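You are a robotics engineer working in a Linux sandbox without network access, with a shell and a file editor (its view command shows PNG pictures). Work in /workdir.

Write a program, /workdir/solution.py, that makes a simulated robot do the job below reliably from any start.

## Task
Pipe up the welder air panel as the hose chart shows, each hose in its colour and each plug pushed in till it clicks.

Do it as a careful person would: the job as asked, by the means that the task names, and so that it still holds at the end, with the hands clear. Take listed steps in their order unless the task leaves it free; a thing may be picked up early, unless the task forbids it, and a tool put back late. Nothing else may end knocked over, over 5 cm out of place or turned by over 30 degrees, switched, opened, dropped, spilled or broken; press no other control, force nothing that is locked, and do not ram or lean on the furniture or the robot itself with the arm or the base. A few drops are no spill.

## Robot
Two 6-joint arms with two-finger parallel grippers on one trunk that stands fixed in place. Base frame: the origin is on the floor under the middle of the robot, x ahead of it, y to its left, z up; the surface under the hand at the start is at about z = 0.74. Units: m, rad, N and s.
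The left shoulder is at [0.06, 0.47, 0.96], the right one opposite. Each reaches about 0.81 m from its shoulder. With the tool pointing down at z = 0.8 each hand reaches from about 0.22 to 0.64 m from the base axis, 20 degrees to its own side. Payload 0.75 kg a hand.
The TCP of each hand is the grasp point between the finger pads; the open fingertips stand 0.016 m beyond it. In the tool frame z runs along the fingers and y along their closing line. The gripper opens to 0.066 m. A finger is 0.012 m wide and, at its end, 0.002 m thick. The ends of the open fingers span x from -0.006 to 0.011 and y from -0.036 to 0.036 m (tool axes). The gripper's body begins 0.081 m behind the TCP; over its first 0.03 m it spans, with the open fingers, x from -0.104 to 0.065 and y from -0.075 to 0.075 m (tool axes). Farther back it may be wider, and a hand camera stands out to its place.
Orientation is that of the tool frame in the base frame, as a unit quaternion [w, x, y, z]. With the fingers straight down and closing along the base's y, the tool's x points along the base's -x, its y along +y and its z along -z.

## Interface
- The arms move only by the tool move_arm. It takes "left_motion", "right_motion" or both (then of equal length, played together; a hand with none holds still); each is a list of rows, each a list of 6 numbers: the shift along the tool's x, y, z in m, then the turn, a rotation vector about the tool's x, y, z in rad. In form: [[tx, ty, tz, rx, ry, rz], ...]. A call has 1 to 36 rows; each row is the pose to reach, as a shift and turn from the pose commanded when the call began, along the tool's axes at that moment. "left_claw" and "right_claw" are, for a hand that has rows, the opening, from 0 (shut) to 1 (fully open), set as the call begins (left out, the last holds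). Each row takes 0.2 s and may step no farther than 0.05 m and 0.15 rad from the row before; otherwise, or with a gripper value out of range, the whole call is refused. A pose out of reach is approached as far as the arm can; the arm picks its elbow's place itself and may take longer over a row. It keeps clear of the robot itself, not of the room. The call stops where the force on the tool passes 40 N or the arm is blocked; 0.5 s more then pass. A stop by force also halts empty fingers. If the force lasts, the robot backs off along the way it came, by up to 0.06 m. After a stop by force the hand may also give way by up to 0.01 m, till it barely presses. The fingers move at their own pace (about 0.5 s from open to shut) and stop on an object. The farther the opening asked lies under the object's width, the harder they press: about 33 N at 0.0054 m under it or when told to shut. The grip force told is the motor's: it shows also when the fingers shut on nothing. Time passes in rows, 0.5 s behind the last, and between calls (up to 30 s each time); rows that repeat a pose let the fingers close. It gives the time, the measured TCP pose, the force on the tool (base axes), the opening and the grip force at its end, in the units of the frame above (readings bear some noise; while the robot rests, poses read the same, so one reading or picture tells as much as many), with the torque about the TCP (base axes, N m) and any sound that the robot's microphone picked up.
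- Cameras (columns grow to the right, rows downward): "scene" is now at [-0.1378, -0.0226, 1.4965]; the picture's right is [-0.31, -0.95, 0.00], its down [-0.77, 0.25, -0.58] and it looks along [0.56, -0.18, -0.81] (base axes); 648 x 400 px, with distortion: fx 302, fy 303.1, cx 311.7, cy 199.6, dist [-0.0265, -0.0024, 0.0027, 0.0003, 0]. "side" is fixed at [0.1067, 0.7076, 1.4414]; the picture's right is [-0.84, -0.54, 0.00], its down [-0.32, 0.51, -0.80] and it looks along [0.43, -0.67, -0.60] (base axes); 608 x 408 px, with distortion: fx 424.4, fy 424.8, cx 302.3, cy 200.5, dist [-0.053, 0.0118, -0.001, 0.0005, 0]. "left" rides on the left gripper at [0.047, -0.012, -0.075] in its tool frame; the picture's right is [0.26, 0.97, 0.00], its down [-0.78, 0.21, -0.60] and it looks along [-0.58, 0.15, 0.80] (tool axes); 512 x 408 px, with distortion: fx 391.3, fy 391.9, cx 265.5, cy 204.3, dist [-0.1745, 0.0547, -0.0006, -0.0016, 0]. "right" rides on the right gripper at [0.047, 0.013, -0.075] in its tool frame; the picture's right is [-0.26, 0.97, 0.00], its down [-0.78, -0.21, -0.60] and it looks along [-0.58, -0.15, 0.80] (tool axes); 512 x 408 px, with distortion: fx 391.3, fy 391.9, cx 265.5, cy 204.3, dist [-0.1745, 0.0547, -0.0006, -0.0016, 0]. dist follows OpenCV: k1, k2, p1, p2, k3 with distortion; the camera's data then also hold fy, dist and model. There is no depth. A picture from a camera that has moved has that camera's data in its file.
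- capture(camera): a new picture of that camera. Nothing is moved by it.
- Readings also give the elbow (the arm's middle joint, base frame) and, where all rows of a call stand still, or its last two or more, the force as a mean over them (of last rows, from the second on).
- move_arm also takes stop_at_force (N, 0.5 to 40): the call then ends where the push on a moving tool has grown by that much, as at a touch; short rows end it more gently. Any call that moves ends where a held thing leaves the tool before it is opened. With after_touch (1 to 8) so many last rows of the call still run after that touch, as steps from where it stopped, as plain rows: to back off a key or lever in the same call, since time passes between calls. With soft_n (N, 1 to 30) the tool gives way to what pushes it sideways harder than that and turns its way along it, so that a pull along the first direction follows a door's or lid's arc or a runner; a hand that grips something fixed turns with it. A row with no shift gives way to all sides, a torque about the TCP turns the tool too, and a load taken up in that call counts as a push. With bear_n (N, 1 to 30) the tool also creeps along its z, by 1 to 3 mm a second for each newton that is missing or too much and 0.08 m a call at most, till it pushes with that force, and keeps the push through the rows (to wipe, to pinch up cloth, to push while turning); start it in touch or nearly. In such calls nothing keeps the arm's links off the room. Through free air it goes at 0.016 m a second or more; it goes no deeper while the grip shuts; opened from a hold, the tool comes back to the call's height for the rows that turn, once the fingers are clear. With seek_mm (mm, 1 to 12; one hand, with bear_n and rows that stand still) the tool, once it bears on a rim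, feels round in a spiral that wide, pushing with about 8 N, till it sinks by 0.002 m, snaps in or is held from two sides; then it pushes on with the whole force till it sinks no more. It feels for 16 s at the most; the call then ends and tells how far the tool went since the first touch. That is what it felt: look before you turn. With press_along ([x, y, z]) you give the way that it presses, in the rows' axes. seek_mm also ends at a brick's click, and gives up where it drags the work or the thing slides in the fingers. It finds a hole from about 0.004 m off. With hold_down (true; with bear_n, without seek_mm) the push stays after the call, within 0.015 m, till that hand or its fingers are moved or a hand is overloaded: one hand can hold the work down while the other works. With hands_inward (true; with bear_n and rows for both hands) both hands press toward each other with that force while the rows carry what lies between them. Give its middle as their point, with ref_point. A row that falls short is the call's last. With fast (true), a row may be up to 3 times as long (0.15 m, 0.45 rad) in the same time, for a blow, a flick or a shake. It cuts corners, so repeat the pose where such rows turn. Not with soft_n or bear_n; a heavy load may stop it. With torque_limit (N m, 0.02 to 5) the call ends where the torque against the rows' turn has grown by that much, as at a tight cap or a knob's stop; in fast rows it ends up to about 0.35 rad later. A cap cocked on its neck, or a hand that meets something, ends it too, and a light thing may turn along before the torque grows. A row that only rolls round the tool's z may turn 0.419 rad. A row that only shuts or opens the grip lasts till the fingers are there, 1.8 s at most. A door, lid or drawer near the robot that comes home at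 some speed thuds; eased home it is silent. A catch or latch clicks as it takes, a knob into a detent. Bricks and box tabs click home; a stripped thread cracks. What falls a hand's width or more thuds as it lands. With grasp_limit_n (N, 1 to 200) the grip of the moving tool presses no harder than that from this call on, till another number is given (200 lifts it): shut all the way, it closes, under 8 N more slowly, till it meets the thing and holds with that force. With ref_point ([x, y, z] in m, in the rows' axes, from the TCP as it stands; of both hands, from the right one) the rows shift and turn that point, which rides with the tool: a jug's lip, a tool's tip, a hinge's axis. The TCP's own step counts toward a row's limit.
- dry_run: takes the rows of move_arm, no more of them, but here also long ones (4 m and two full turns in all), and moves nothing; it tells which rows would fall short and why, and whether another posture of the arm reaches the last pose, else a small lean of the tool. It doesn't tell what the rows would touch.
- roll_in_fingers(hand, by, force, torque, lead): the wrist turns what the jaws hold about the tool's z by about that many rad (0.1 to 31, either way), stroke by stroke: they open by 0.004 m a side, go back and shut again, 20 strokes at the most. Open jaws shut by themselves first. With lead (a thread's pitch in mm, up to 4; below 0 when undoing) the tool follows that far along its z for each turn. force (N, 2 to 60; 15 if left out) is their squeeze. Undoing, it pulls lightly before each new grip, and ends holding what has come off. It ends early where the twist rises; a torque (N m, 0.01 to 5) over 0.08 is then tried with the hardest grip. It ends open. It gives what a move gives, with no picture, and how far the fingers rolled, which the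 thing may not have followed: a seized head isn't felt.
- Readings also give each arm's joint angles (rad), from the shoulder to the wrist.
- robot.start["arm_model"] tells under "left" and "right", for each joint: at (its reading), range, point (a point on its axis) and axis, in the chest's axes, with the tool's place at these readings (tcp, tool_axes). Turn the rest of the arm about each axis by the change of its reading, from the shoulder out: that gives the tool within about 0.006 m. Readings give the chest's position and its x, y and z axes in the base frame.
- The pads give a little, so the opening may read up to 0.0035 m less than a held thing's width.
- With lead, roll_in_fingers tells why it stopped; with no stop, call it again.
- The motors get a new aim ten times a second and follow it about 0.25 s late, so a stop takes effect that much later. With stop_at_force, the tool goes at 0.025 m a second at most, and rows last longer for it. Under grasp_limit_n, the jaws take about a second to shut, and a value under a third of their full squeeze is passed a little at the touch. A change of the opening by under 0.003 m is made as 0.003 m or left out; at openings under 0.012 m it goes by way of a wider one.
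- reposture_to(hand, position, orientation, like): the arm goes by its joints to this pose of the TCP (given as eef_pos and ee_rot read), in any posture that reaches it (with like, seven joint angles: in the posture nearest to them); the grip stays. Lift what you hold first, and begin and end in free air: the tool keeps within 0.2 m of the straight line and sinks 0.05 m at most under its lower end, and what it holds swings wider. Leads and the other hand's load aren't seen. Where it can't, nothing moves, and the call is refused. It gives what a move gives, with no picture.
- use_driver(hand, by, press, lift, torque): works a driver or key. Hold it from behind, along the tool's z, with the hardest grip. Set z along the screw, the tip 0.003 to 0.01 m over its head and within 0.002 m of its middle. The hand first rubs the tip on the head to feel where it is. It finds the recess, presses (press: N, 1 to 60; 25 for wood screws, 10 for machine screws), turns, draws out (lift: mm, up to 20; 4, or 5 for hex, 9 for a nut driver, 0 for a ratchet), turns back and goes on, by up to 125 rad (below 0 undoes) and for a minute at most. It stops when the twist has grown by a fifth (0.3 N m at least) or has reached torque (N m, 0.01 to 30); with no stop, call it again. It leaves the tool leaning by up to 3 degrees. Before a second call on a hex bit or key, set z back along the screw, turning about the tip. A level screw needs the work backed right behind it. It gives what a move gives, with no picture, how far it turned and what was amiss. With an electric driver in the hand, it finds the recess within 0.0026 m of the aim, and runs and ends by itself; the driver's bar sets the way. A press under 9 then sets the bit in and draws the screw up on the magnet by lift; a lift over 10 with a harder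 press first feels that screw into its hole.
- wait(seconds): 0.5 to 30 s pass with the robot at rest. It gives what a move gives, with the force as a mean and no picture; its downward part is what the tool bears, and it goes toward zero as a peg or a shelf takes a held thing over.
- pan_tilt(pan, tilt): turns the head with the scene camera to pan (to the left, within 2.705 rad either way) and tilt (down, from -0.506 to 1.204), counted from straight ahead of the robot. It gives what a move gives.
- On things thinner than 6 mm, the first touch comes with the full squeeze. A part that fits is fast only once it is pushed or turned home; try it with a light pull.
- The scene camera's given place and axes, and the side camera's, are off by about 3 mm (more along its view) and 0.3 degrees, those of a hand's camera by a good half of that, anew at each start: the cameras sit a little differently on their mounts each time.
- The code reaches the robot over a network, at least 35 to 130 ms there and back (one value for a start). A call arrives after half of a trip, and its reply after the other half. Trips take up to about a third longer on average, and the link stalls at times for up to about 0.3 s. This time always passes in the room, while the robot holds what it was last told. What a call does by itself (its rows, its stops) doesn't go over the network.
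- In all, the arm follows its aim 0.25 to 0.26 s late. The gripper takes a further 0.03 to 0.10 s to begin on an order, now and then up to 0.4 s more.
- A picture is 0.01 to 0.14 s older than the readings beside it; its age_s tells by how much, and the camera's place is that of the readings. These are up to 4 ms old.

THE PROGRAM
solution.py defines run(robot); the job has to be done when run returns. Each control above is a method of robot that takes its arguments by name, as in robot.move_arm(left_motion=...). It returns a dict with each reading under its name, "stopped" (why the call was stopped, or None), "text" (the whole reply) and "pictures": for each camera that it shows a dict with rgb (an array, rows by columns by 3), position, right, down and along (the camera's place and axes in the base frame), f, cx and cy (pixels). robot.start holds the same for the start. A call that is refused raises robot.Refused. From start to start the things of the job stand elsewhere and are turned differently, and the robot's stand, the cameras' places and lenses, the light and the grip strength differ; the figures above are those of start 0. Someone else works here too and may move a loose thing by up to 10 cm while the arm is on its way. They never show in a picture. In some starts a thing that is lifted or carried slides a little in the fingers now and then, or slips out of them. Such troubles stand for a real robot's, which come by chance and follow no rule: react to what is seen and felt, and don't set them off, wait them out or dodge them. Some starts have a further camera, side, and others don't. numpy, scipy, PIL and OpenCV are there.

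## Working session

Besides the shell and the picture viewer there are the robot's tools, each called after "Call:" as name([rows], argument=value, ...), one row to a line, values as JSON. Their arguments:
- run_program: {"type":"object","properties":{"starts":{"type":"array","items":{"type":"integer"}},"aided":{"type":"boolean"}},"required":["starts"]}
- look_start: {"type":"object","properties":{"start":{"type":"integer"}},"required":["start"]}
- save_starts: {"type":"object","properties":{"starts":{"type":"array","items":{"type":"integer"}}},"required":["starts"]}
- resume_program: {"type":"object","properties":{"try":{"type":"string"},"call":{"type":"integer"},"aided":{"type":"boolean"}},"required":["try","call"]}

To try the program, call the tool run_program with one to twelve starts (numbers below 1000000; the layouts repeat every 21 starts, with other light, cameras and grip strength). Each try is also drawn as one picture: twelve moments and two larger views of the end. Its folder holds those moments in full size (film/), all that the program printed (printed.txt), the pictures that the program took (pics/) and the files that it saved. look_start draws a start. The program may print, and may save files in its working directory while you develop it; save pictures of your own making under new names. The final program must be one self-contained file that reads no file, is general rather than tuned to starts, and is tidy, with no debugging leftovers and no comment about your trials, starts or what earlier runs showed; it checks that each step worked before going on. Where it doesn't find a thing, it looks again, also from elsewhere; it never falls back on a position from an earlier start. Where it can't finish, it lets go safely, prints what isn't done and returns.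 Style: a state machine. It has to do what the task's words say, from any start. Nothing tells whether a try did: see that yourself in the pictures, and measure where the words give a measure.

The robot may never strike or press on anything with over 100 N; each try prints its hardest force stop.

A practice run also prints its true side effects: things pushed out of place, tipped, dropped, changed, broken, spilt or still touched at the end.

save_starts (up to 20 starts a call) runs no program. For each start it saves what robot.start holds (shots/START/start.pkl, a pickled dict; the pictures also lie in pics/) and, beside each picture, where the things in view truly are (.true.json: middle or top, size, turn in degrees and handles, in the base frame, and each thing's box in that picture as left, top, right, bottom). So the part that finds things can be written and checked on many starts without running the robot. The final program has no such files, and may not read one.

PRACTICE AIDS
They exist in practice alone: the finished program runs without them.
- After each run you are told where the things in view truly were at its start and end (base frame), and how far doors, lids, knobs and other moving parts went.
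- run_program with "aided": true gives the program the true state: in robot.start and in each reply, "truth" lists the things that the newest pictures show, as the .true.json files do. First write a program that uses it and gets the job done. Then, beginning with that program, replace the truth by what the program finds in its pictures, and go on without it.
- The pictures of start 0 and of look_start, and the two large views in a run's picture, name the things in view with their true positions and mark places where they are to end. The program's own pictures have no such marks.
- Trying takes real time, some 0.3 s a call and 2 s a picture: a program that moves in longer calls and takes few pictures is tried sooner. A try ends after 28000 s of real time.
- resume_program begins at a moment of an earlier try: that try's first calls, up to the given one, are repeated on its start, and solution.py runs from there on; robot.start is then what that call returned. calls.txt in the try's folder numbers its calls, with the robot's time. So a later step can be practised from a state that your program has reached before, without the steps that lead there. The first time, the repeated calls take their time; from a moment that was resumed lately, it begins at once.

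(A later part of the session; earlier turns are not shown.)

```bash
cd /workdir; cat src/a_base.py src/c_arm.py
```

```text
"""Pipes up the welder air panel as its hose chart shows.

The head camera finds the panel and reads the chart. The hand cameras find the plugs, and the
blue rings of the ports serve to calibrate each arm's joint readings while it works.
"""
import contextlib
import enum
import functools
import itertools
import typing

import cv2
import numpy as np
from scipy import ndimage
from scipy.linalg import block_diag
from scipy.optimize import linear_sum_assignment
from scipy.spatial.distance import cdist
from scipy.spatial.transform import Rotation

MM = 0.001
AHEAD, LEFT, UP = np.eye(3)
HANDS = ("left", "right")
COLOURS = ("red", "blue", "yellow", "green", "black")

# The bench and the panel's make: ports per block from left to right, and their spacing.
TABLE_Z = 0.74
BLOCKS = (2, 3, 1, 4, 1, 3, 2)
PORT_PITCH, BLOCK_PITCH, PORT_HEIGHT = 42 * MM, 54 * MM, 50 * MM
RING_RADIUS, RING_INSIDE = 10.5 * MM, 6.05 * MM
PANEL_TOP = 0.14

# A plug, along its axis from the seam between the coloured sleeve and the steel barrel.
PLUG_RADIUS = 8 * MM
BOOT_END, SLEEVE_END, BARREL_END, TIP = -26 * MM, -18 * MM, 12 * MM, 28 * MM
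REST_Z, SEATED_DEPTH = TABLE_Z + PLUG_RADIUS, TIP - BARREL_END

# A hose's length from seam to seam, its radius, and the step in which it is traced.
HOSE_LENGTH, HOSE_RADIUS, HOSE_STEP = 0.4, 3 * MM, 6 * MM

# The hull of one finger in tool axes, with y counted outward from its pad.
FINGER = MM * np.array([[7, 0, 17], [7, 1.5, 17], [-3, 0, 16.5], [-22, 5, -50], [-22, 30, -50],
                        [20, 30, -50], [15, 3, -50]])
FULL_OPENING = 66 * MM

# How many setbacks it takes until a plug is given up, and how many seconds until the whole job is.
PATIENCE, TIME_ALLOWED = 22, 3600


class Trouble(Exception):
    """A step did not work out."""


# ---------------------------------------------------------------- geometry

def unit(v):
    return v / np.maximum(np.linalg.norm(v, axis=-1, keepdims=True), 1e-12)


def turn(vector):
    return cv2.Rodrigues(np.array(vector, float))[0]


def turn_vector(matrix):
    return Rotation.from_matrix(matrix).as_rotvec()


def pose(rotation=np.eye(3), position=(0, 0, 0)):
    result = np.eye(4)
    result[:3, :3], result[:3, 3] = rotation, position
    return result


def place(frame, points):
    return np.asarray(points, float) @ frame[:3, :3].T + frame[:3, 3]


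def shifted(frame, shift):
    return pose(frame[:3, :3], frame[:3, 3] + shift)


def between(first, second, share):
    spin = turn_vector(first[:3, :3].T @ second[:3, :3])
    return pose(first[:3, :3] @ turn(spin * share), first[:3, 3] + share * (second - first)[:3, 3])


def heading(yaw, pitch=0.0):
    yaw, pitch = np.broadcast_arrays(yaw, pitch)
    return np.stack([np.cos(yaw) * np.cos(pitch), np.sin(yaw) * np.cos(pitch), np.sin(pitch)], -1)


def upright(axis):
    """The axes (forward, left, up) of a thing that points along axis."""
    left = unit(np.cross(UP, axis))
    return np.column_stack([axis, left, np.cross(axis, left)])


def sample(image, pixels):
    """Bilinear samples of an image at pixels of any shape (..., 2)."""
    flat = pixels.reshape(-1, 2).astype(np.float32)
    count = len(flat)
    grid = np.resize(flat, (count // 512 + 1, 512, 2))
    values = cv2.remap(image, grid, None, cv2.INTER_LINEAR, borderMode=cv2.BORDER_REPLICATE)
    return values.reshape((-1,) + image.shape[2:])[:count].reshape(pixels.shape[:-1] + image.shape[2:])


class Plug:
    """Where a plug is: its seam and the way that it points."""

    def __init__(self, colour, seam, axis, score=0.0):
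        self.colour, self.seam, self.axis, self.score = colour, np.array(seam), unit(np.array(axis)), score

    def at(self, along):
        return self.seam + along * self.axis

    def axes(self):
        """Its axes (forward, left, up), with left as near to y as can be."""
        up = unit(np.cross(self.axis, [0, 1, 0]))
        return np.column_stack([self.axis, np.cross(up, self.axis), up])

    def moved(self, frame):
        return Plug(self.colour, place(frame, self.seam), frame[:3, :3] @ self.axis, self.score)

    def hulls(self):
        """Corners of three convex bodies that make it up: the nipple, the body and the boot."""
        angles = np.arange(8) * np.pi / 4
        circle = np.column_stack([np.cos(angles), np.sin(angles)]) @ upright(self.axis)[:, 1:].T
        parts = ((BARREL_END, TIP, 3.5 * MM), (SLEEVE_END, BARREL_END, 8.5 * MM), (-45 * MM, SLEEVE_END, 5 * MM))
        return [np.vstack([self.at(first) + radius * circle, self.at(last) + radius * circle])
                for first, last, radius in parts]


class Panel:
    """The row of ports; its frame has x into the ports, y to the left and z up."""

    STEPS = [step for size in BLOCKS for step in [BLOCK_PITCH] + [PORT_PITCH] * (size - 1)]
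    SIDEWAYS = np.cumsum(STEPS).mean() - np.cumsum(STEPS)

    def __init__(self, x, y, yaw, z):
        self.frame = pose(turn(UP * yaw), (x, y, z))
        self.inward, self.left = self.frame[:3, 0], self.frame[:3, 1]
        self.middle = self.frame[:3, 3]
        self.ports = self.middle + self.SIDEWAYS[:, None] * self.left

    def local(self, points):
        return (points - self.middle) @ self.frame[:3, :3]

    def depth(self, plug, port):
        """How deep the plug's tip is in this port; below 0 if it is anywhere else."""
        depth, *beside = self.local(plug.at(TIP)) - self.local(self.ports[port])
        return depth if np.hypot(*beside) < 5 * MM else -np.inf

    def seated(self, colour, port):
        """The plug as it sits when it is home in this port."""
        return Plug(colour, self.ports[port] - BARREL_END * self.inward, self.inward)


# ---------------------------------------------------------------- pictures

class View:
    """A picture, its camera, and per colour a map of how much each pixel has it."""

    def __init__(self, picture):
        self.rgb = np.asarray(picture["rgb"], np.float32) / 255
        self.smooth = cv2.GaussianBlur(self.rgb, (0, 0), 0.6)
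        axes = np.column_stack([picture["right"], picture["down"], picture["along"]])
        self.frame = pose(Rotation.from_matrix(axes).as_matrix(), picture["position"])
        self.focal = np.array([picture["f"], picture.get("fy", picture["f"])], float)
        self.centre = np.array([picture["cx"], picture["cy"]], float)
        self.lens = np.array(picture.get("dist", np.zeros(5)), float)
        self.size = np.array(self.rgb.shape[1::-1])
        self.open = np.ones(self.rgb.shape[:2], np.float32)
        self.open[[0, 1, -2, -1]] = self.open[:, [0, 1, -2, -1]] = 0
        self.maps = {}

    @property
    def eye(self):
        return self.frame[:3, 3]

    def distort(self, x, y):
        k1, k2, p1, p2, k3 = self.lens
        r2 = np.minimum(x * x + y * y, 2.0)
        scale = 1 + r2 * (k1 + r2 * (k2 + r2 * k3))
        return (x * scale + 2 * p1 * x * y + p2 * (r2 + 2 * x * x),
                y * scale + p1 * (r2 + 2 * y * y) + 2 * p2 * x * y)

    def project(self, points, frame=None):
        frame = self.frame if frame is None else frame
        seen = (points - frame[:3, 3]) @ frame[:3, :3]
        depth = np.maximum(seen[..., 2], 1e-3)
        x, y = np.clip(seen[..., 0] / depth, -3, 3), np.clip(seen[..., 1] / depth, -3, 3)
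        return np.stack(self.distort(x, y), -1) * self.focal + self.centre

    def rays(self, pixels):
        wanted = (np.asarray(pixels, float) - self.centre) / self.focal
        ideal = wanted.copy()
        for _ in range(8):
            ideal += wanted - np.stack(self.distort(ideal[..., 0], ideal[..., 1]), -1)
        return unit(np.concatenate([ideal, np.ones_like(ideal[..., :1])], -1)) @ self.frame[:3, :3].T

    def on_plane(self, pixels, point, normal):
        rays = self.rays(pixels)
        return self.eye + rays * (((point - self.eye) @ normal) / (rays @ normal))[..., None]

    def visible(self, pixels):
        return sample(self.open, pixels) > 0.99

    def hide(self, points, margin):
        """Blanks out the convex body with these corners, grown by margin pixels."""
        pairs = np.array(list(itertools.combinations(points, 2)))
        edges = pairs[:, :1] + np.linspace(0, 1, 9)[:, None] * (pairs[:, 1:] - pairs[:, :1])
        hull = cv2.convexHull(self.project(edges.reshape(-1, 3)).astype(np.int32))
        cv2.fillConvexPoly(self.open, hull, 0)
        cv2.polylines(self.open, [hull], True, 0, 2 * margin + 1)

    def colour(self, name):
        """From 0 to 1, how surely each pixel has this hose colour."""
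        if name not in self.maps:
            self.maps[name] = np.clip(self.blackness() if name == "black" else self.tint(name), 0, 1).astype(np.float32)
        return self.maps[name]

    def tint(self, name):
        red, green, blue = np.moveaxis(self.smooth, -1, 0)
        lead, low, high = {"red": (red - np.maximum(green, blue), 0.22, 0.52),
                           "blue": (blue - np.maximum(red, green), 0.12, 0.38),
                           "green": (green - np.maximum(red, blue), 0.08, 0.32),
                           "yellow": (np.minimum(red, green) - blue, 0.22, 0.43)}[name]
        return (lead / (self.smooth.max(-1) + 0.03) - low) / (high - low)

    def blackness(self):
        """Dark and grey, unlike a shadow, which has the bench's hue; thin highlights are smoothed over."""
        level = self.smooth.mean(-1)
        hue = self.smooth / (level[..., None] + 0.03)
        hue -= hue.mean(-1, keepdims=True)
        grey = np.median(hue[level < np.percentile(level, 12)], axis=0)
        tinge = np.linalg.norm(cv2.GaussianBlur(hue, (0, 0), 1.0) - grey, axis=-1)
        width = 1 + 2 * int(1.5 * MM * self.focal[0] / max(self.eye[2] - TABLE_Z, 0.1))
        level = cv2.morphologyEx(level, cv2.MORPH_OPEN, cv2.getStructuringElement(cv2.MORPH_ELLIPSE, (width, width)))
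        return (1 - level / np.percentile(level, 88) - 2 * np.maximum(tinge - 0.03, 0)) / 0.9


# ---------------------------------------------------------------- the arms

class Chain:
    """The kinematics of one arm: swing, lift and elbow, then a wrist of twist, bend and spin."""

    USED = [0, 1, 3, 4, 5, 6]

    def __init__(self, model, chest, side):
        points = np.vstack([model["point"], model["tcp"]])[[1, 3, 5, 7]] + chest
        self.signs = np.array([-side, 1, 1, -side, 1, -side])
        self.low, self.high = np.array(model["range"])[self.USED].T
        self.shoulder = points[0]
        self.upper, self.fore, self.hand = np.linalg.norm(np.diff(points, axis=0), axis=1)
        upper = (points[1] - points[0]) @ turn(UP * self.signs[0] * model["at"][0])
        self.crank = np.arctan2(upper[0], upper[2]) - model["at"][1]

    def forward(self, joints):
        swing, lift, elbow, twist, bend, spin = joints * self.signs
        base = turn(UP * swing)
        upper, fore = base @ turn(LEFT * (lift + self.crank)), base @ turn(LEFT * (lift + elbow))
        axes = fore @ turn(UP * twist) @ turn(LEFT * bend) @ turn(UP * spin)
        return pose(axes, self.shoulder + self.upper * upper[:, 2] + self.fore * fore[:, 2] + self.hand * axes[:, 2])

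    def inverse(self, tool, branch):
        """The joint angles for a tool pose with the wrist bent to this side (1 or -1), or None."""
        wrist = tool[:3, 3] - self.hand * tool[:3, 2] - self.shoulder
        span = np.linalg.norm(wrist)
        if not 0.05 < span < self.upper + self.fore:
            return None
        swing, slope = np.arctan2(wrist[1], wrist[0]), np.arccos(wrist[2] / span)
        excess = (self.upper ** 2 - self.fore ** 2) / span
        lift = slope - np.arccos((span + excess) / (2 * self.upper)) - self.crank
        pitch = slope + np.arccos((span - excess) / (2 * self.fore))
        rest = (turn(UP * swing) @ turn(LEFT * pitch)).T @ tool[:3, :3]
        twist = np.arctan2(branch * rest[1, 2], branch * rest[0, 2])
        spin = np.arctan2(branch * rest[2, 1], -branch * rest[2, 0])
        bend = branch * np.arccos(np.clip(rest[2, 2], -1, 1))
        return self.signs * [swing, lift, pitch - lift, twist, bend, spin]


class Calibration:
    """A Kalman filter over the panel's place and, per arm, its joints' errors and its camera's seat.

    A joint's error is a lasting zero and a play that changes as the arm moves.
    """

    PANEL = np.array([8 * MM, 7 * MM, 0.012, 0.5 * MM])
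    ZEROS = np.array([0.025, 0.01, 0.01, 0.05, 0.04, 0.05])
    PLAY = np.array([0.0015, 0.0015, 0.0015, 0.003, 0.003, 0.003])
    SEAT = np.array([2 * MM] * 3 + [0.003] * 3)

    def __init__(self, panel):
        self.state = np.concatenate([panel, np.zeros(36)])
        self.spread = np.diag(np.concatenate([self.PANEL] + [self.ZEROS, self.PLAY, self.SEAT] * 2) ** 2)
        self.postures = dict.fromkeys(HANDS, np.zeros(6))

    @property
    def panel(self):
        return Panel(*self.state[:4])

    @staticmethod
    def slots(arm):
        return np.append(np.arange(4), 4 + 18 * HANDS.index(arm.hand) + np.arange(18))

    def errors(self, arm):
        return self.state[self.slots(arm)[4:16]].reshape(2, 6).sum(0)

    def frames(self, arm, values=None):
        """The true poses of the arm's tool and camera."""
        values = self.state[self.slots(arm)] if values is None else values
        tool = arm.chain.forward(arm.joints + values[4:10] + values[10:16])
        return tool, tool @ pose(turn(values[19:22]), values[16:19]) @ arm.mount

    def fade(self, arm):
        """Forgets the play as far as the arm has moved since its last picture."""
        kept = 0.95 * np.exp(-np.linalg.norm(arm.joints - self.postures[arm.hand]) / 0.5)
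        play = self.slots(arm)[10:16]
        self.postures[arm.hand] = arm.joints
        self.state[play] *= kept
        self.spread[play] *= kept
        self.spread[:, play] *= kept
        self.spread[play, play] += (1 - kept ** 2) * self.PLAY ** 2

    def learn(self, arm, view):
        """Learns from the rings in a hand picture; gives the ports whose rings it has used."""
        slots = self.slots(arm)
        prior, spread = self.state[slots], self.spread[np.ix_(slots, slots)]

        def expected(values):
            ports, camera = Panel(*values[:4]).ports, self.frames(arm, values)[1]
            distances = np.linalg.norm(ports - camera[:3, 3], axis=1)
            return np.column_stack([view.project(ports, camera), np.log(distances)]).ravel()

        def fit(rings):
            rows = np.concatenate([3 * port + np.arange(3) for port in rings])
            readings = np.concatenate([ring[0] for ring in rings.values()])
            noise, values = block_diag(*[ring[1] for ring in rings.values()]), prior
            for _ in range(3):
                slopes = jacobian(expected, values)[rows]
                surprise = readings - expected(values)[rows] + slopes @ (values - prior)
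                weight = np.linalg.inv(slopes @ spread @ slopes.T + noise)
                values = prior + spread @ slopes.T @ weight @ surprise
            return surprise @ weight @ surprise, slopes, weight, surprise

        panel = self.panel
        seen = [(spot[0], measure_ring(view, panel, place(panel.frame, np.append(0, spot))))
                for spot in spot_rings(view, panel)]
        seen = [(across, ring) for across, ring in seen if ring is not None]
        namings = set()
        for shift in np.arange(-0.05, 0.051, 0.004):
            misses = np.abs(np.array([across + shift for across, _ in seen])[:, None] - Panel.SIDEWAYS)
            namings.add(tuple((k, row.argmin()) for k, row in enumerate(misses) if row.min() < 0.012))
        fits = []
        for naming in namings - {()}:
            rings = {port: seen[k][1] for k, port in naming}
            cost, *rest = fit(rings)
            if cost < 25 + 8 * len(rings):
                fits.append((cost - 20 * len(rings), rings, rest))
        if not fits:
            return []
        _, rings, (slopes, weight, surprise) = min(fits, key=lambda entry: entry[0])
        gain = self.spread[:, slots] @ slopes.T @ weight
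        self.state = self.state + gain @ surprise
        self.spread = self.spread - gain @ slopes @ self.spread[slots]
        return sorted(rings)


class Arm:
    """One arm: what it reads, where it truly is, what it holds, and moves in true poses."""

    # How far each joint gives way to a torque, in rad per N m.
    GIVE = np.array([4.7, 3.6, 2.5, 16, 4.5, 30]) * 1e-3

    def __init__(self, robot, hand):
        self.robot, self.hand = robot, hand
        self.side = 1 if hand == "left" else -1
        self.chain = Chain(robot.start["arm_model"][hand], robot.start["chest position"], self.side)
        self.calibration = self.held = None
        self.clicked = False
        self.take(robot.start)
        self.aim, self.astray = self.read, True
        self.mount = np.linalg.inv(self.read) @ View(robot.start["pictures"][hand]).frame

    def take(self, reply):
        w, x, y, z = reply[self.hand + "_ee_rot"]
        self.branch = 1 if reply[self.hand + "_joint angles"][5] > 0 else -1
        self.read = pose(Rotation.from_quat([x, y, z, w]).as_matrix(), reply[self.hand + "_eef_pos"])
        self.gap, self.clock = reply[self.hand + "_finger_gap"], reply["clock"]
        self.force = np.array(reply[self.hand + "_ft_force"])
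        self.listen(reply)

    def listen(self, reply):
        """Notes whether a plug has clicked home, and has not popped out again."""
        heard = str(reply.get("heard"))
        self.clicked = (self.clicked or "snap" in heard or "click" in heard) and "pop" not in heard

    @property
    def joints(self):
        return self.chain.inverse(self.read, self.branch)

    @property
    def errors(self):
        return np.zeros(6) if self.calibration is None else self.calibration.errors(self)

    @property
    def tool(self):
        return self.chain.forward(self.joints + self.errors)

    def lags(self, joints):
        """How far friction and weight make each joint trail its aim when it rises and when it falls."""
        lever = self.chain.upper * np.sin(joints[1] + self.chain.crank)
        return 1e-3 * np.array([[4, 1 - 25 * lever, 0.5, 2, 5, 1.5], [-4, -24 - 95 * lever, -11.5, -2, -4, -1.5]])

    def give(self, force, point):
        """How far each joint gives way when this point of the tool presses with this force."""
        return self.GIVE * (force @ jacobian(lambda joints: place(self.chain.forward(joints), point), self.joints + self.errors))

    def solve(self, goal, branch):
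        """The joint readings at which the tool is truly at goal, or None if the arm works badly there."""
        joints = self.chain.inverse(goal, branch)
        if joints is None:
            return None
        joints = joints - self.errors
        inside = np.all((joints > self.chain.low + 0.04) & (joints < self.chain.high - 0.04))
        return joints if inside and joints[2] > 0.6 and branch * joints[4] > 0.2 and abs(joints[3]) < 2.5 else None

    def resting(self, joints):
        """The pose to command so that the arm comes to rest at these joint readings."""
        return self.chain.forward(joints + self.lags(joints).mean(0))

    def jump(self, joints):
        """Goes to a posture by the joints, after which the commanded pose is known exactly."""
        if joints is None:
            raise Trouble("the pose is out of reach")
        aim = self.resting(joints)
        x, y, z, w = Rotation.from_matrix(aim[:3, :3]).as_quat().tolist()
        reply = self.robot.reposture_to(hand=self.hand, position=aim[:3, 3].tolist(), orientation=[w, x, y, z],
                                        like=np.insert(joints, 2, 0).tolist())
        self.take(reply)
        self.aim, self.astray = aim, False
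        if reply["stopped"]:
            self.aim, self.astray = self.resting(self.joints), True
            raise Trouble("the arm was stopped: " + str(reply["stopped"]))

    def send(self, aims, opening=None):
        """Commands read poses, one a row."""
        steps = [np.linalg.inv(self.aim) @ aim for aim in aims]
        order = {self.hand + "_motion": [np.append(step[:3, 3], turn_vector(step[:3, :3])).tolist() for step in steps]}
        if opening is not None:
            order[self.hand + "_claw"] = float(np.clip(opening / FULL_OPENING, 0, 1))
        reply = self.robot.move_arm(**order)
        self.take(reply)
        self.aim = aims[-1]
        if "now the measured one" in reply["text"]:
            self.aim, self.astray = self.resting(self.joints), True
        return reply

    @property
    def lead(self):
        """How far each joint's aim is ahead of it now."""
        return self.chain.inverse(self.aim, self.branch) - self.joints

    def slide(self, goal, lead, pulse=False):
        """One short step to a true pose with this lead, which is exact while no joint turns back.

        A pulse stays there for a moment only and takes the step back.
        """
        joints = self.chain.inverse(goal, self.branch)
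        if joints is None:
            raise Trouble("the pose is out of reach")
        aim = self.chain.forward(joints - self.errors + lead)
        aims = [between(self.aim, aim, share) for share in shares(self.aim, aim, 0.04, 0.12)]
        return self.send(aims + [aim, aim] + aims[::-1] + [self.aim] if pulse else aims)

    def grip(self, opening):
        self.send([self.aim] * 2, opening)

    def path(self, goals, step):
        """Joint angles along straight lines through true poses; bad stretches are bridged by the joints."""
        stations, tool = [self.joints], self.tool
        for goal in goals:
            for share in shares(tool, goal, step, 0.12):
                joints = self.solve(between(tool, goal, share), self.branch)
                if joints is not None:
                    count = int(np.abs(joints - stations[-1]).max() / 0.2) + 1
                    stations += list(np.linspace(stations[-1], joints, count + 1)[1:])
            tool = goal
        if joints is None:
            raise Trouble("the pose is out of reach")
        return stations

    def move(self, goals, step=0.028, opening=None):
        """Moves the tool through true poses, leading each joint by its lag."""
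        stations = self.path(goals, step)
        way, aims = np.zeros(6), [self.aim]
        for before, joints in zip(stations, stations[1:]):
            way = np.where(np.abs(joints - before) > 7e-4, np.sign(joints - before), way)
            rising, falling = self.lags(joints)
            aim = self.chain.forward(joints + (rising * (1 + way) + falling * (1 - way)) / 2)
            aims += [between(aims[-1], aim, share) for share in shares(aims[-1], aim, 0.048, 0.145)]
        for first in range(1, len(aims), 36):
            reply = self.send(aims[first:first + 36], opening)
            if reply["stopped"]:
                break
        return reply

    def travel(self, goals, **options):
        """A move through free air, which has to arrive."""
        reply = self.move(goals, **options)
        if reply["stopped"]:
            raise Trouble("the move was stopped: " + str(reply["stopped"]))
        if np.linalg.norm((self.tool - goals[-1])[:3, 3]) > 0.02:
            self.astray = True
            raise Trouble("the hand did not arrive")

    def feel(self, goals):
        """Goes down through true poses in short steps, until the fingers stand on something."""
        for goal in goals:
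            before = self.aim
            self.slide(goal, self.lead)
            if self.force[2] > 9 or self.astray:
                break
        if self.force[2] > 9 and not self.astray:
            self.send([before])

    def look(self, hidden=()):
        """A picture from the hand's camera, placed where it truly is, with these plugs blanked out.

        It also measures how the held plug lies between the fingers.
        """
        reply = self.robot.capture(camera=self.hand)
        self.listen(reply)
        view = View(reply["pictures"][self.hand])
        self.read = view.frame @ np.linalg.inv(self.mount)
        self.calibration.fade(self)
        view.tool, view.frame = self.calibration.frames(self)
        for side in (-1, 1):
            view.hide(place(view.tool, (FINGER + [0, self.gap / 2, 0]) * [1, side, 1]), 4)
        held = [] if self.held is None else [fit_held(view, self.held).moved(view.tool)]
        view.bare = view.open.copy()
        for plug in held + list(hidden):
            for corners in plug.hulls():
                view.hide(corners, 1)
        before = view.frame
        view.rings = self.calibration.learn(self, view)
        view.tool, view.frame = self.calibration.frames(self)
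        for plug in held:
            self.held = plug.moved(np.linalg.inv(view.tool) @ view.frame @ np.linalg.inv(before))
        return view


def shares(first, second, step, angle):
    """Equal parts of the way between two poses, none longer than step or turning more than angle."""
    spin = np.linalg.norm(turn_vector(first[:3, :3].T @ second[:3, :3]))
    count = int(np.ceil(max(np.linalg.norm((second - first)[:3, 3]) / step, spin / angle, 1e-6)))
    return np.arange(1, count + 1) / count
```

```bash
cd /workdir; cat dev/tail.py; cat dev/v3.py; cat dev/lib.py; cat dev/ed.py
```

```text
# ---- development recorder ----
import pickle as _pk, time as _tm, traceback as _tb
_inner_run = run
_LIMIT = LIMIT_PLACEHOLDER
_REC = None
def _n(v, k=1000, d=1): return '[' + ' '.join('%.*f' % (d, k * x) for x in np.ravel(v)) + ']'
def _show(p): return '%s %s yaw %.0f pitch %.0f s %.2f' % (p.colour, _n(p.seam), np.degrees(np.arctan2(p.axis[1], p.axis[0])), np.degrees(np.arcsin(p.axis[2])), p.score)
class _Rec:
    def __init__(s, robot):
        s._r = robot; s.start = robot.start; s.Refused = robot.Refused; s.log = []; s.clock = 0; s.views = {}; s.truth = []; s.job = None; s.f = None
        s._add('start', {}, robot.start)
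    def _add(s, name, kw, r):
        d = {k: v for k, v in r.items() if k != 'pictures'}
        d['pictures'] = {c: {k: (v if k != 'rgb' else cv2.imencode('.png', v)[1].tobytes()) for k, v in p.items()} for c, p in r.get('pictures', {}).items()}
        s.log.append((name, kw, d)); s.clock = r.get('clock', s.clock)
        if name == 'capture': s.truth = [t for t in r.get('truth', []) if 'plug' in t['name']]
    def __getattr__(s, name):
        f = getattr(s._r, name)
        def g(**kw):
            r = f(**kw); s._add(name, kw, r)
            ex = [l for l in r['text'].split(chr(10)) if not l.startswith(('clock', 'left_', 'right_', 'chest', 'head', 'taken', 'stops so far')) and 'allow a turn' not in l]
            if ex or name != 'move_arm' and kw.get('camera') not in HANDS: print('    #%d' % (len(s.log) - 1), name, kw.get('camera', ''), ' | '.join(ex))
            return r
        return g
def _true(p):
    T = [t for t in _REC.truth if np.linalg.norm(np.array(t['centre']) - p.seam) < 0.02]
    if not T: return ''
    t = min(T, key=lambda t: np.linalg.norm(np.array(t['centre']) - p.seam)); a = heading(np.radians(t['yaw'] + 90), np.radians(90 - t['tilt']))
    return ' TRUE d%s yaw %.0f pitch %.0f' % (_n(p.seam - np.array(t['centre']) + 0.001 * a), (t['yaw'] + 270) % 360 - 180, 90 - t['tilt'])
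def _wrap(cls, name, after=None, before=None):
    f = getattr(cls, name)
    def g(self, *a, **k):
        if before:
            r = before(self, *a, **k)
            if r is not None: return r
        r = f(self, *a, **k)
        if after: after(self, r, *a, **k)
        return r
    setattr(cls, name, g)
def _state(name):
    def b(j):
        _REC.job = j
        if name == 'choose' and (_LIMIT < 16 and sum(e.seated for e in j.ends) >= _LIMIT or _REC.clock > 85 * _LIMIT + 60): return State.FINISH
        p = j.way
        print('%s %s t=%.0f #%d' % (name.upper(), '%s%d' % (j.end.colour, j.end.port) if name != 'choose' and j.end else '', _REC.clock, len(_REC.log) - 1), ('%s b%d tilt %.2f roll %.2f skew %.1f open %.0f cost %.1f at %s%s' % (p.arm.hand[0], p.branch, p.tilt, p.roll, p.skew, p.opening * 1000, p.cost, _loc(j.end.plug), (' leash %.0f' % (p.leash * 1000) if p.leash else '') + (' entry %s' % _n(p.entry, d=0) if p.entry else '') + (' LOST' if j.end.lost else '') + ('' if j.step is None else ' land %s over %d' % (_loc(j.step.landing), j.step.port is not None and (j.step.landing.seam - j.step.goal.seam)[1] * (j.end.partner.port - j.end.port) > 0)))) if name == 'grasp' else 'roll %.2f' % j.roll if name == 'align' else '')
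    _wrap(Job, name, before=b)
def _loc(p): return '%s/%.0f/%.0f s%.2f' % (_n(_REC.job.panel.local(p.seam) + [0, 0, PORT_HEIGHT], d=0), np.degrees(np.arctan2(p.axis[1], p.axis[0])), np.degrees(np.arcsin(p.axis[2])), p.score)
for _s in State:
    if _s is not State.DONE: _state(_s.name.lower())
def _moved(a, r, goals, **k):
    g = goals[-1]
    print('    move', a.hand[0], _n(g[:3, 3], d=0), 'err', _n((a.tool - g)[:3, 3]), 'F', _n(a.force, 1, 0), 'gap %.1f' % (a.gap * 1000), 'q', _n(a.joints, 1, 2))
_wrap(Arm, 'move', _moved)
def _gave(a, r, force, point): _REC.f = np.linalg.norm(force)
_wrap(Arm, 'give', _gave)
def _slid(a, r, goal, lead, pulse=False):
    if a.held is None: return print('    feel err', _n((a.tool - goal)[:3, 3]), 'z %.1f' % (1000 * a.tool[2, 3]), 'F', _n(a.force, 1, 0))
    print('    push tip', _n(_REC.job.tip_error()), 'F', _n(a.force, 1), 'gap %.1f' % (a.gap * 1000), 'f %s' % ('%.0f' % _REC.f if _REC.f is not None else '-')); _REC.f = None
_wrap(Arm, 'slide', _slid)
def _looked(a, v, hidden=()):
    j = _REC.job; i = len(_REC.log) - 1
    _REC.views[i] = dict(frame=v.frame, tool=v.tool, gap=a.gap, hand=a.hand, panel=a.calibration.state[:4].copy(), state=a.calibration.state.copy(), held=a.held and (a.held.colour, a.held.seam, a.held.axis, a.held.score), seated=[(e.colour, e.port) for e in j.ends if e.seated], end=j.end and (j.end.colour, j.end.port))
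    print('  #%d look rings %s' % (i, [int(r) for r in v.rings]), '' if a.held is None else 'held %s pitch %.1f yaw %.1f s %.2f tip %s%s' % (_n(a.held.at(GRIP_STATION) - GRIP), np.degrees(np.arctan2(a.held.axis[2], -a.held.axis[0]) - j.way.tilt), np.degrees(a.held.axis[1]), a.held.score, _n(j.tip_error()), _true(a.held.moved(v.tool))))
_wrap(Arm, 'look', _looked)
def _noted(j, r, view, colours=None):
    for e in j.ends:
        if e.__dict__.pop('_new', 0): print('      %s%d' % ('*' if e is j.end else ' ', e.port), e.colour, _loc(e.plug), 'SEATED' if e.seated else '', _true(e.plug))
_wrap(Job, 'note', _noted)
_wrap(End, 'see', lambda e, r, p: setattr(e, '_new', 1))
_wrap(Job, 'set_down', lambda j, r: print('    laid', _loc(j.end.plug)))
_wrap(Arm, 'grip', lambda a, r, o: print('    grip gap %.1f' % (a.gap * 1000), 'force', _REC.log[-1][2].get(a.hand + '_gripper_force')))
_fip = find_in_port
def find_in_port(view, colour, panel, port):
    p = _fip(view, colour, panel, port)
    print('      NOTE port %d %s' % (port, colour), 'none' if p is None else 'depth %.1f s%.2f' % (1000 * (panel.depth(p, port) - SEATED_DEPTH), p.score))
    return p
EXTRA_PLACEHOLDER
def run(robot):
    import sys
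    global _REC
    _REC = rec = _Rec(robot); t = _tm.time(); out = sys.stdout; sys.stdout = open('trace.txt', 'w'); np.set_printoptions(suppress=True, linewidth=200); err = ''
    try:
        _inner_run(rec)
        rec.capture(camera='scene')
    except Exception:
        print(_tb.format_exc()); err = _tb.format_exc()[-300:]
    finally:
        _pk.dump(rec.log, open('log.pkl', 'wb')); _pk.dump(rec.views, open('views.pkl', 'wb')); sys.stdout.close(); sys.stdout = out
        print('NOT' if not all(e.seated for e in rec.job.ends) else 'ALL', 'seated', sum(e.seated for e in rec.job.ends), 'setbacks', sum(e.setbacks for e in rec.job.ends), 'clock %.0f real %.0f' % (rec.clock, _tm.time() - t), err)
from v1 import *
import _core
CH=[('blue',(0,3)),('red',(1,2)),('yellow',(4,7)),('black',(5,6)),('green',(8,10)),('yellow',(9,11)),('red',(12,15)),('blue',(13,14))]
class Stop(Exception): pass
def job(run,idx):
    vs,panel,d,plug=case(run,idx); L=loadlog(run); st=dict(L[0][2]); st['pictures']={h:pic(L[0],h) for h in HANDS}
    j=Job(Fake(st)); j.calibration=Calibration(d['panel']); j.calibration.state=d['state']
    for a in j.arms: a.calibration=j.calibration
    for c,ports in CH:
        a,b=(End(c,p,panel) for p in ports); a.partner,b.partner=b,a; j.ends+=[a,b]
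    for e in j.ends:
        if (e.colour,e.port) in d['seated']: e.seated=True; e.lost=False; e.plug=panel.seated(e.colour,e.port)
        elif (e.colour,e.port)==d['end']: j.end=e; e.see(plug); e.looks=3
        else: e.plug=lying(panel,e.colour,-0.14,0.65+0.002*e.port)
    j.views=vs[:-1][-6:]; return j,vs[-1]
for a in sys.argv[1:]:
    run,i=a.split(':'); j,near=job('014_start'+run,int(i)); t=time.time()
    Arm.travel=Arm.jump=lambda *a,**k:None; j.look=lambda: near; j.note=lambda *a:None
    try: j.approach()
    except Trouble as e: print(a,e); continue
    p=j.plan; P=j.panel; y0=Panel.SIDEWAYS[j.end.partner.port]
    loc=lambda q:'%s/%.0f'%(np.round((P.local(q.seam)+[0,-y0,0.05])*1000),np.degrees(np.arctan2(q.axis[1],q.axis[0])))
    s='%s %.1fs B %s -> %s tilt %.2f skew %.1f open %.0f cost %.1f leash %.0f at %s'%(a,time.time()-t,loc(j.end.plug),p.arm.hand[0],p.tilt,p.skew,p.opening*1000,p.cost,p.leash*1000,loc(p.target))
    p.way_in()
    if p.leash:
        arm=j.arm; goal=p.pose(); arm.read=arm.chain.forward(arm.solve(goal,1)); arm.branch=1; arm.feel=arm.grip=lambda *a:None; arm.gap=0.005; j.grasp()
        got=[]; arm.move=lambda g,**k:got.extend(g); j.let_go=lambda:None; j.set_down()
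        s+=' rest '+loc(j.end.plug)+' path '+' '.join(str(np.round((P.local(g[:3,3])+[0,-y0,0.05])*1000).astype(int)) for g in got)
    print(s)
import sys,glob,pickle,time,json
sys.path.insert(0,'/workdir/dev')
import importlib.util
open('/workdir/dev/_core.py','w').write(''.join(open(f).read() for f in sorted(glob.glob('/workdir/src/[a-z]_*.py'))))
from _core import *
from mont import mont
np.set_printoptions(precision=4,suppress=True,linewidth=170)
def loadlog(d): return pickle.load(open(('/workdir/runs/'+d if '/' not in d else d)+'/log.pkl','rb'))
def pic(entry,c=None):
    ps=entry[2]['pictures']; c=c or list(ps)[0]; p=dict(ps[c])
    p['rgb']=cv2.imdecode(np.frombuffer(p['rgb'],np.uint8),1); return p
class Fake:
    def __init__(s,start): s.start=start
def bgr(view): return np.ascontiguousarray((view.rgb[...,::-1]*255).astype(np.uint8))
def draw(im,view,plug,k=1,text=None):
    pts,_,c=outline(plug,view.eye); pts=place(pose(upright(plug.axis),plug.seam),pts)
    for u,cc in zip(view.project(pts),c): cv2.circle(im,tuple(np.round(((u+.5)*k-.5)*8).astype(int)),8,(255,0,255) if cc else (255,255,0),-1,cv2.LINE_AA,3)
    cv2.putText(im,text or '%.2f'%plug.score,tuple((view.project(plug.seam)*k+[15,0]).astype(int)),0,0.5,(0,0,255),1)
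def tplugs(truth):
    out=[]
    for t in truth:
        if 'plug' in t['name']:
            a=heading(np.radians(t['yaw']+90),np.radians(90-t['tilt'])); out.append(Plug(t['name'].split()[0],np.array(t['centre'])-0.001*a,a))
    return out
def views(run):
    V=pickle.load(open('/workdir/runs/%s/views.pkl'%run,'rb'))
    class D(dict):
        def __getitem__(s,i):
            import copy; v=copy.copy(dict.__getitem__(s,i)); v.rgb=v.rgb.astype(np.float32)/255; v.smooth=cv2.GaussianBlur(v.rgb,(0,0),0.6); v.open=v.open.astype(np.float32); v.maps={}; return v
    return D(V)
def crop(view,centre,half=(70,95),k=3):
    c=np.round(centre).astype(int); im=(np.clip(view.rgb[...,::-1]*1.3,0,1)**0.75*255).astype(np.uint8)
    im=cv2.copyMakeBorder(im,200,200,200,200,0)[c[1]+200-half[1]:c[1]+200+half[1],c[0]+200-half[0]:c[0]+200+half[0]]
    im=cv2.resize(im,None,fx=k,fy=k,interpolation=cv2.INTER_CUBIC); o=c-np.array(half)
    def dot(us,col,r=8):
        for u in np.reshape(us,(-1,2)): cv2.circle(im,tuple(np.round(((u-o+.5)*k-.5)*8).astype(int).tolist()),r,col,-1,cv2.LINE_AA,3)
    return im,dot

def overlay(v,p,half=(60,85),k=3,text=''):
    im,dot=crop(v,v.project(p.at(-0.004)),half,k); pts,_,cc=outline(p,v.eye); u=v.project(place(pose(upright(p.axis),p.seam),pts)); vis=v.visible(u)
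    dot(u[vis&cc],(255,0,255),10); dot(u[vis&~cc],(255,255,0),10); dot(u[~vis],(0,0,255),6); cv2.putText(im,text,(3,16),0,0.55,(0,255,255),2); return im

def views(run):
    return pickle.load(open('/workdir/runs/%s/views.pkl'%run,'rb'))
_LOGS={}
def getview(run,i,hide=True):
    if run not in _LOGS: _LOGS[run]=(loadlog(run),views(run))
    L,V=_LOGS[run]; d=V[i]; v=View(pic(L[i])); v.frame,v.tool,v.rings=d['frame'],d['tool'],[]; panel=Panel(*d['panel'])
    for side in (-1,1): v.hide(place(v.tool,(FINGER+[0,d['gap']/2,0])*[1,side,1]),4)
    if hide:
        for c,p in d['seated']:
            for corners in panel.seated(c,p).hulls(): v.hide(corners,1)
    return v,panel,d
def noted(run,colour=None):
    import re
    out=[]; i=None
    for l in open('/workdir/runs/%s/trace.txt'%run):
        m=re.match(r'\s+#(\d+) look',l)
        if m: i=int(m.group(1))
        m=re.match(r'\s+(\*?)(\d+) (\w+) \[(\S+) (\S+) (\S+)\]/(\S+)/(\S+) s(\S+)',l)
        if m and colour in (None,m.group(3)): out.append((i,m.group(3),np.array([float(m.group(k)) for k in (4,5,6)]),float(m.group(7)),float(m.group(8)),float(m.group(9))))
    return out
def asplug(panel,c,loc,yaw,pitch): return Plug(c,place(panel.frame,loc*MM-[0,0,PORT_HEIGHT]),heading(np.radians(yaw),np.radians(pitch)))
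def sub(path, old, new, count=1):
    path='/workdir/'+path; s=open(path).read(); assert s.count(old)>=1, (path, old[:60]); open(path,'w').write(s.replace(old,new,count))
def cut(path, start, stop, new):
    path='/workdir/'+path; s=open(path).read(); a=s.index(start); b=s.index(stop,a) if stop else len(s); open(path,'w').write(s[:a]+new+s[b:])
```

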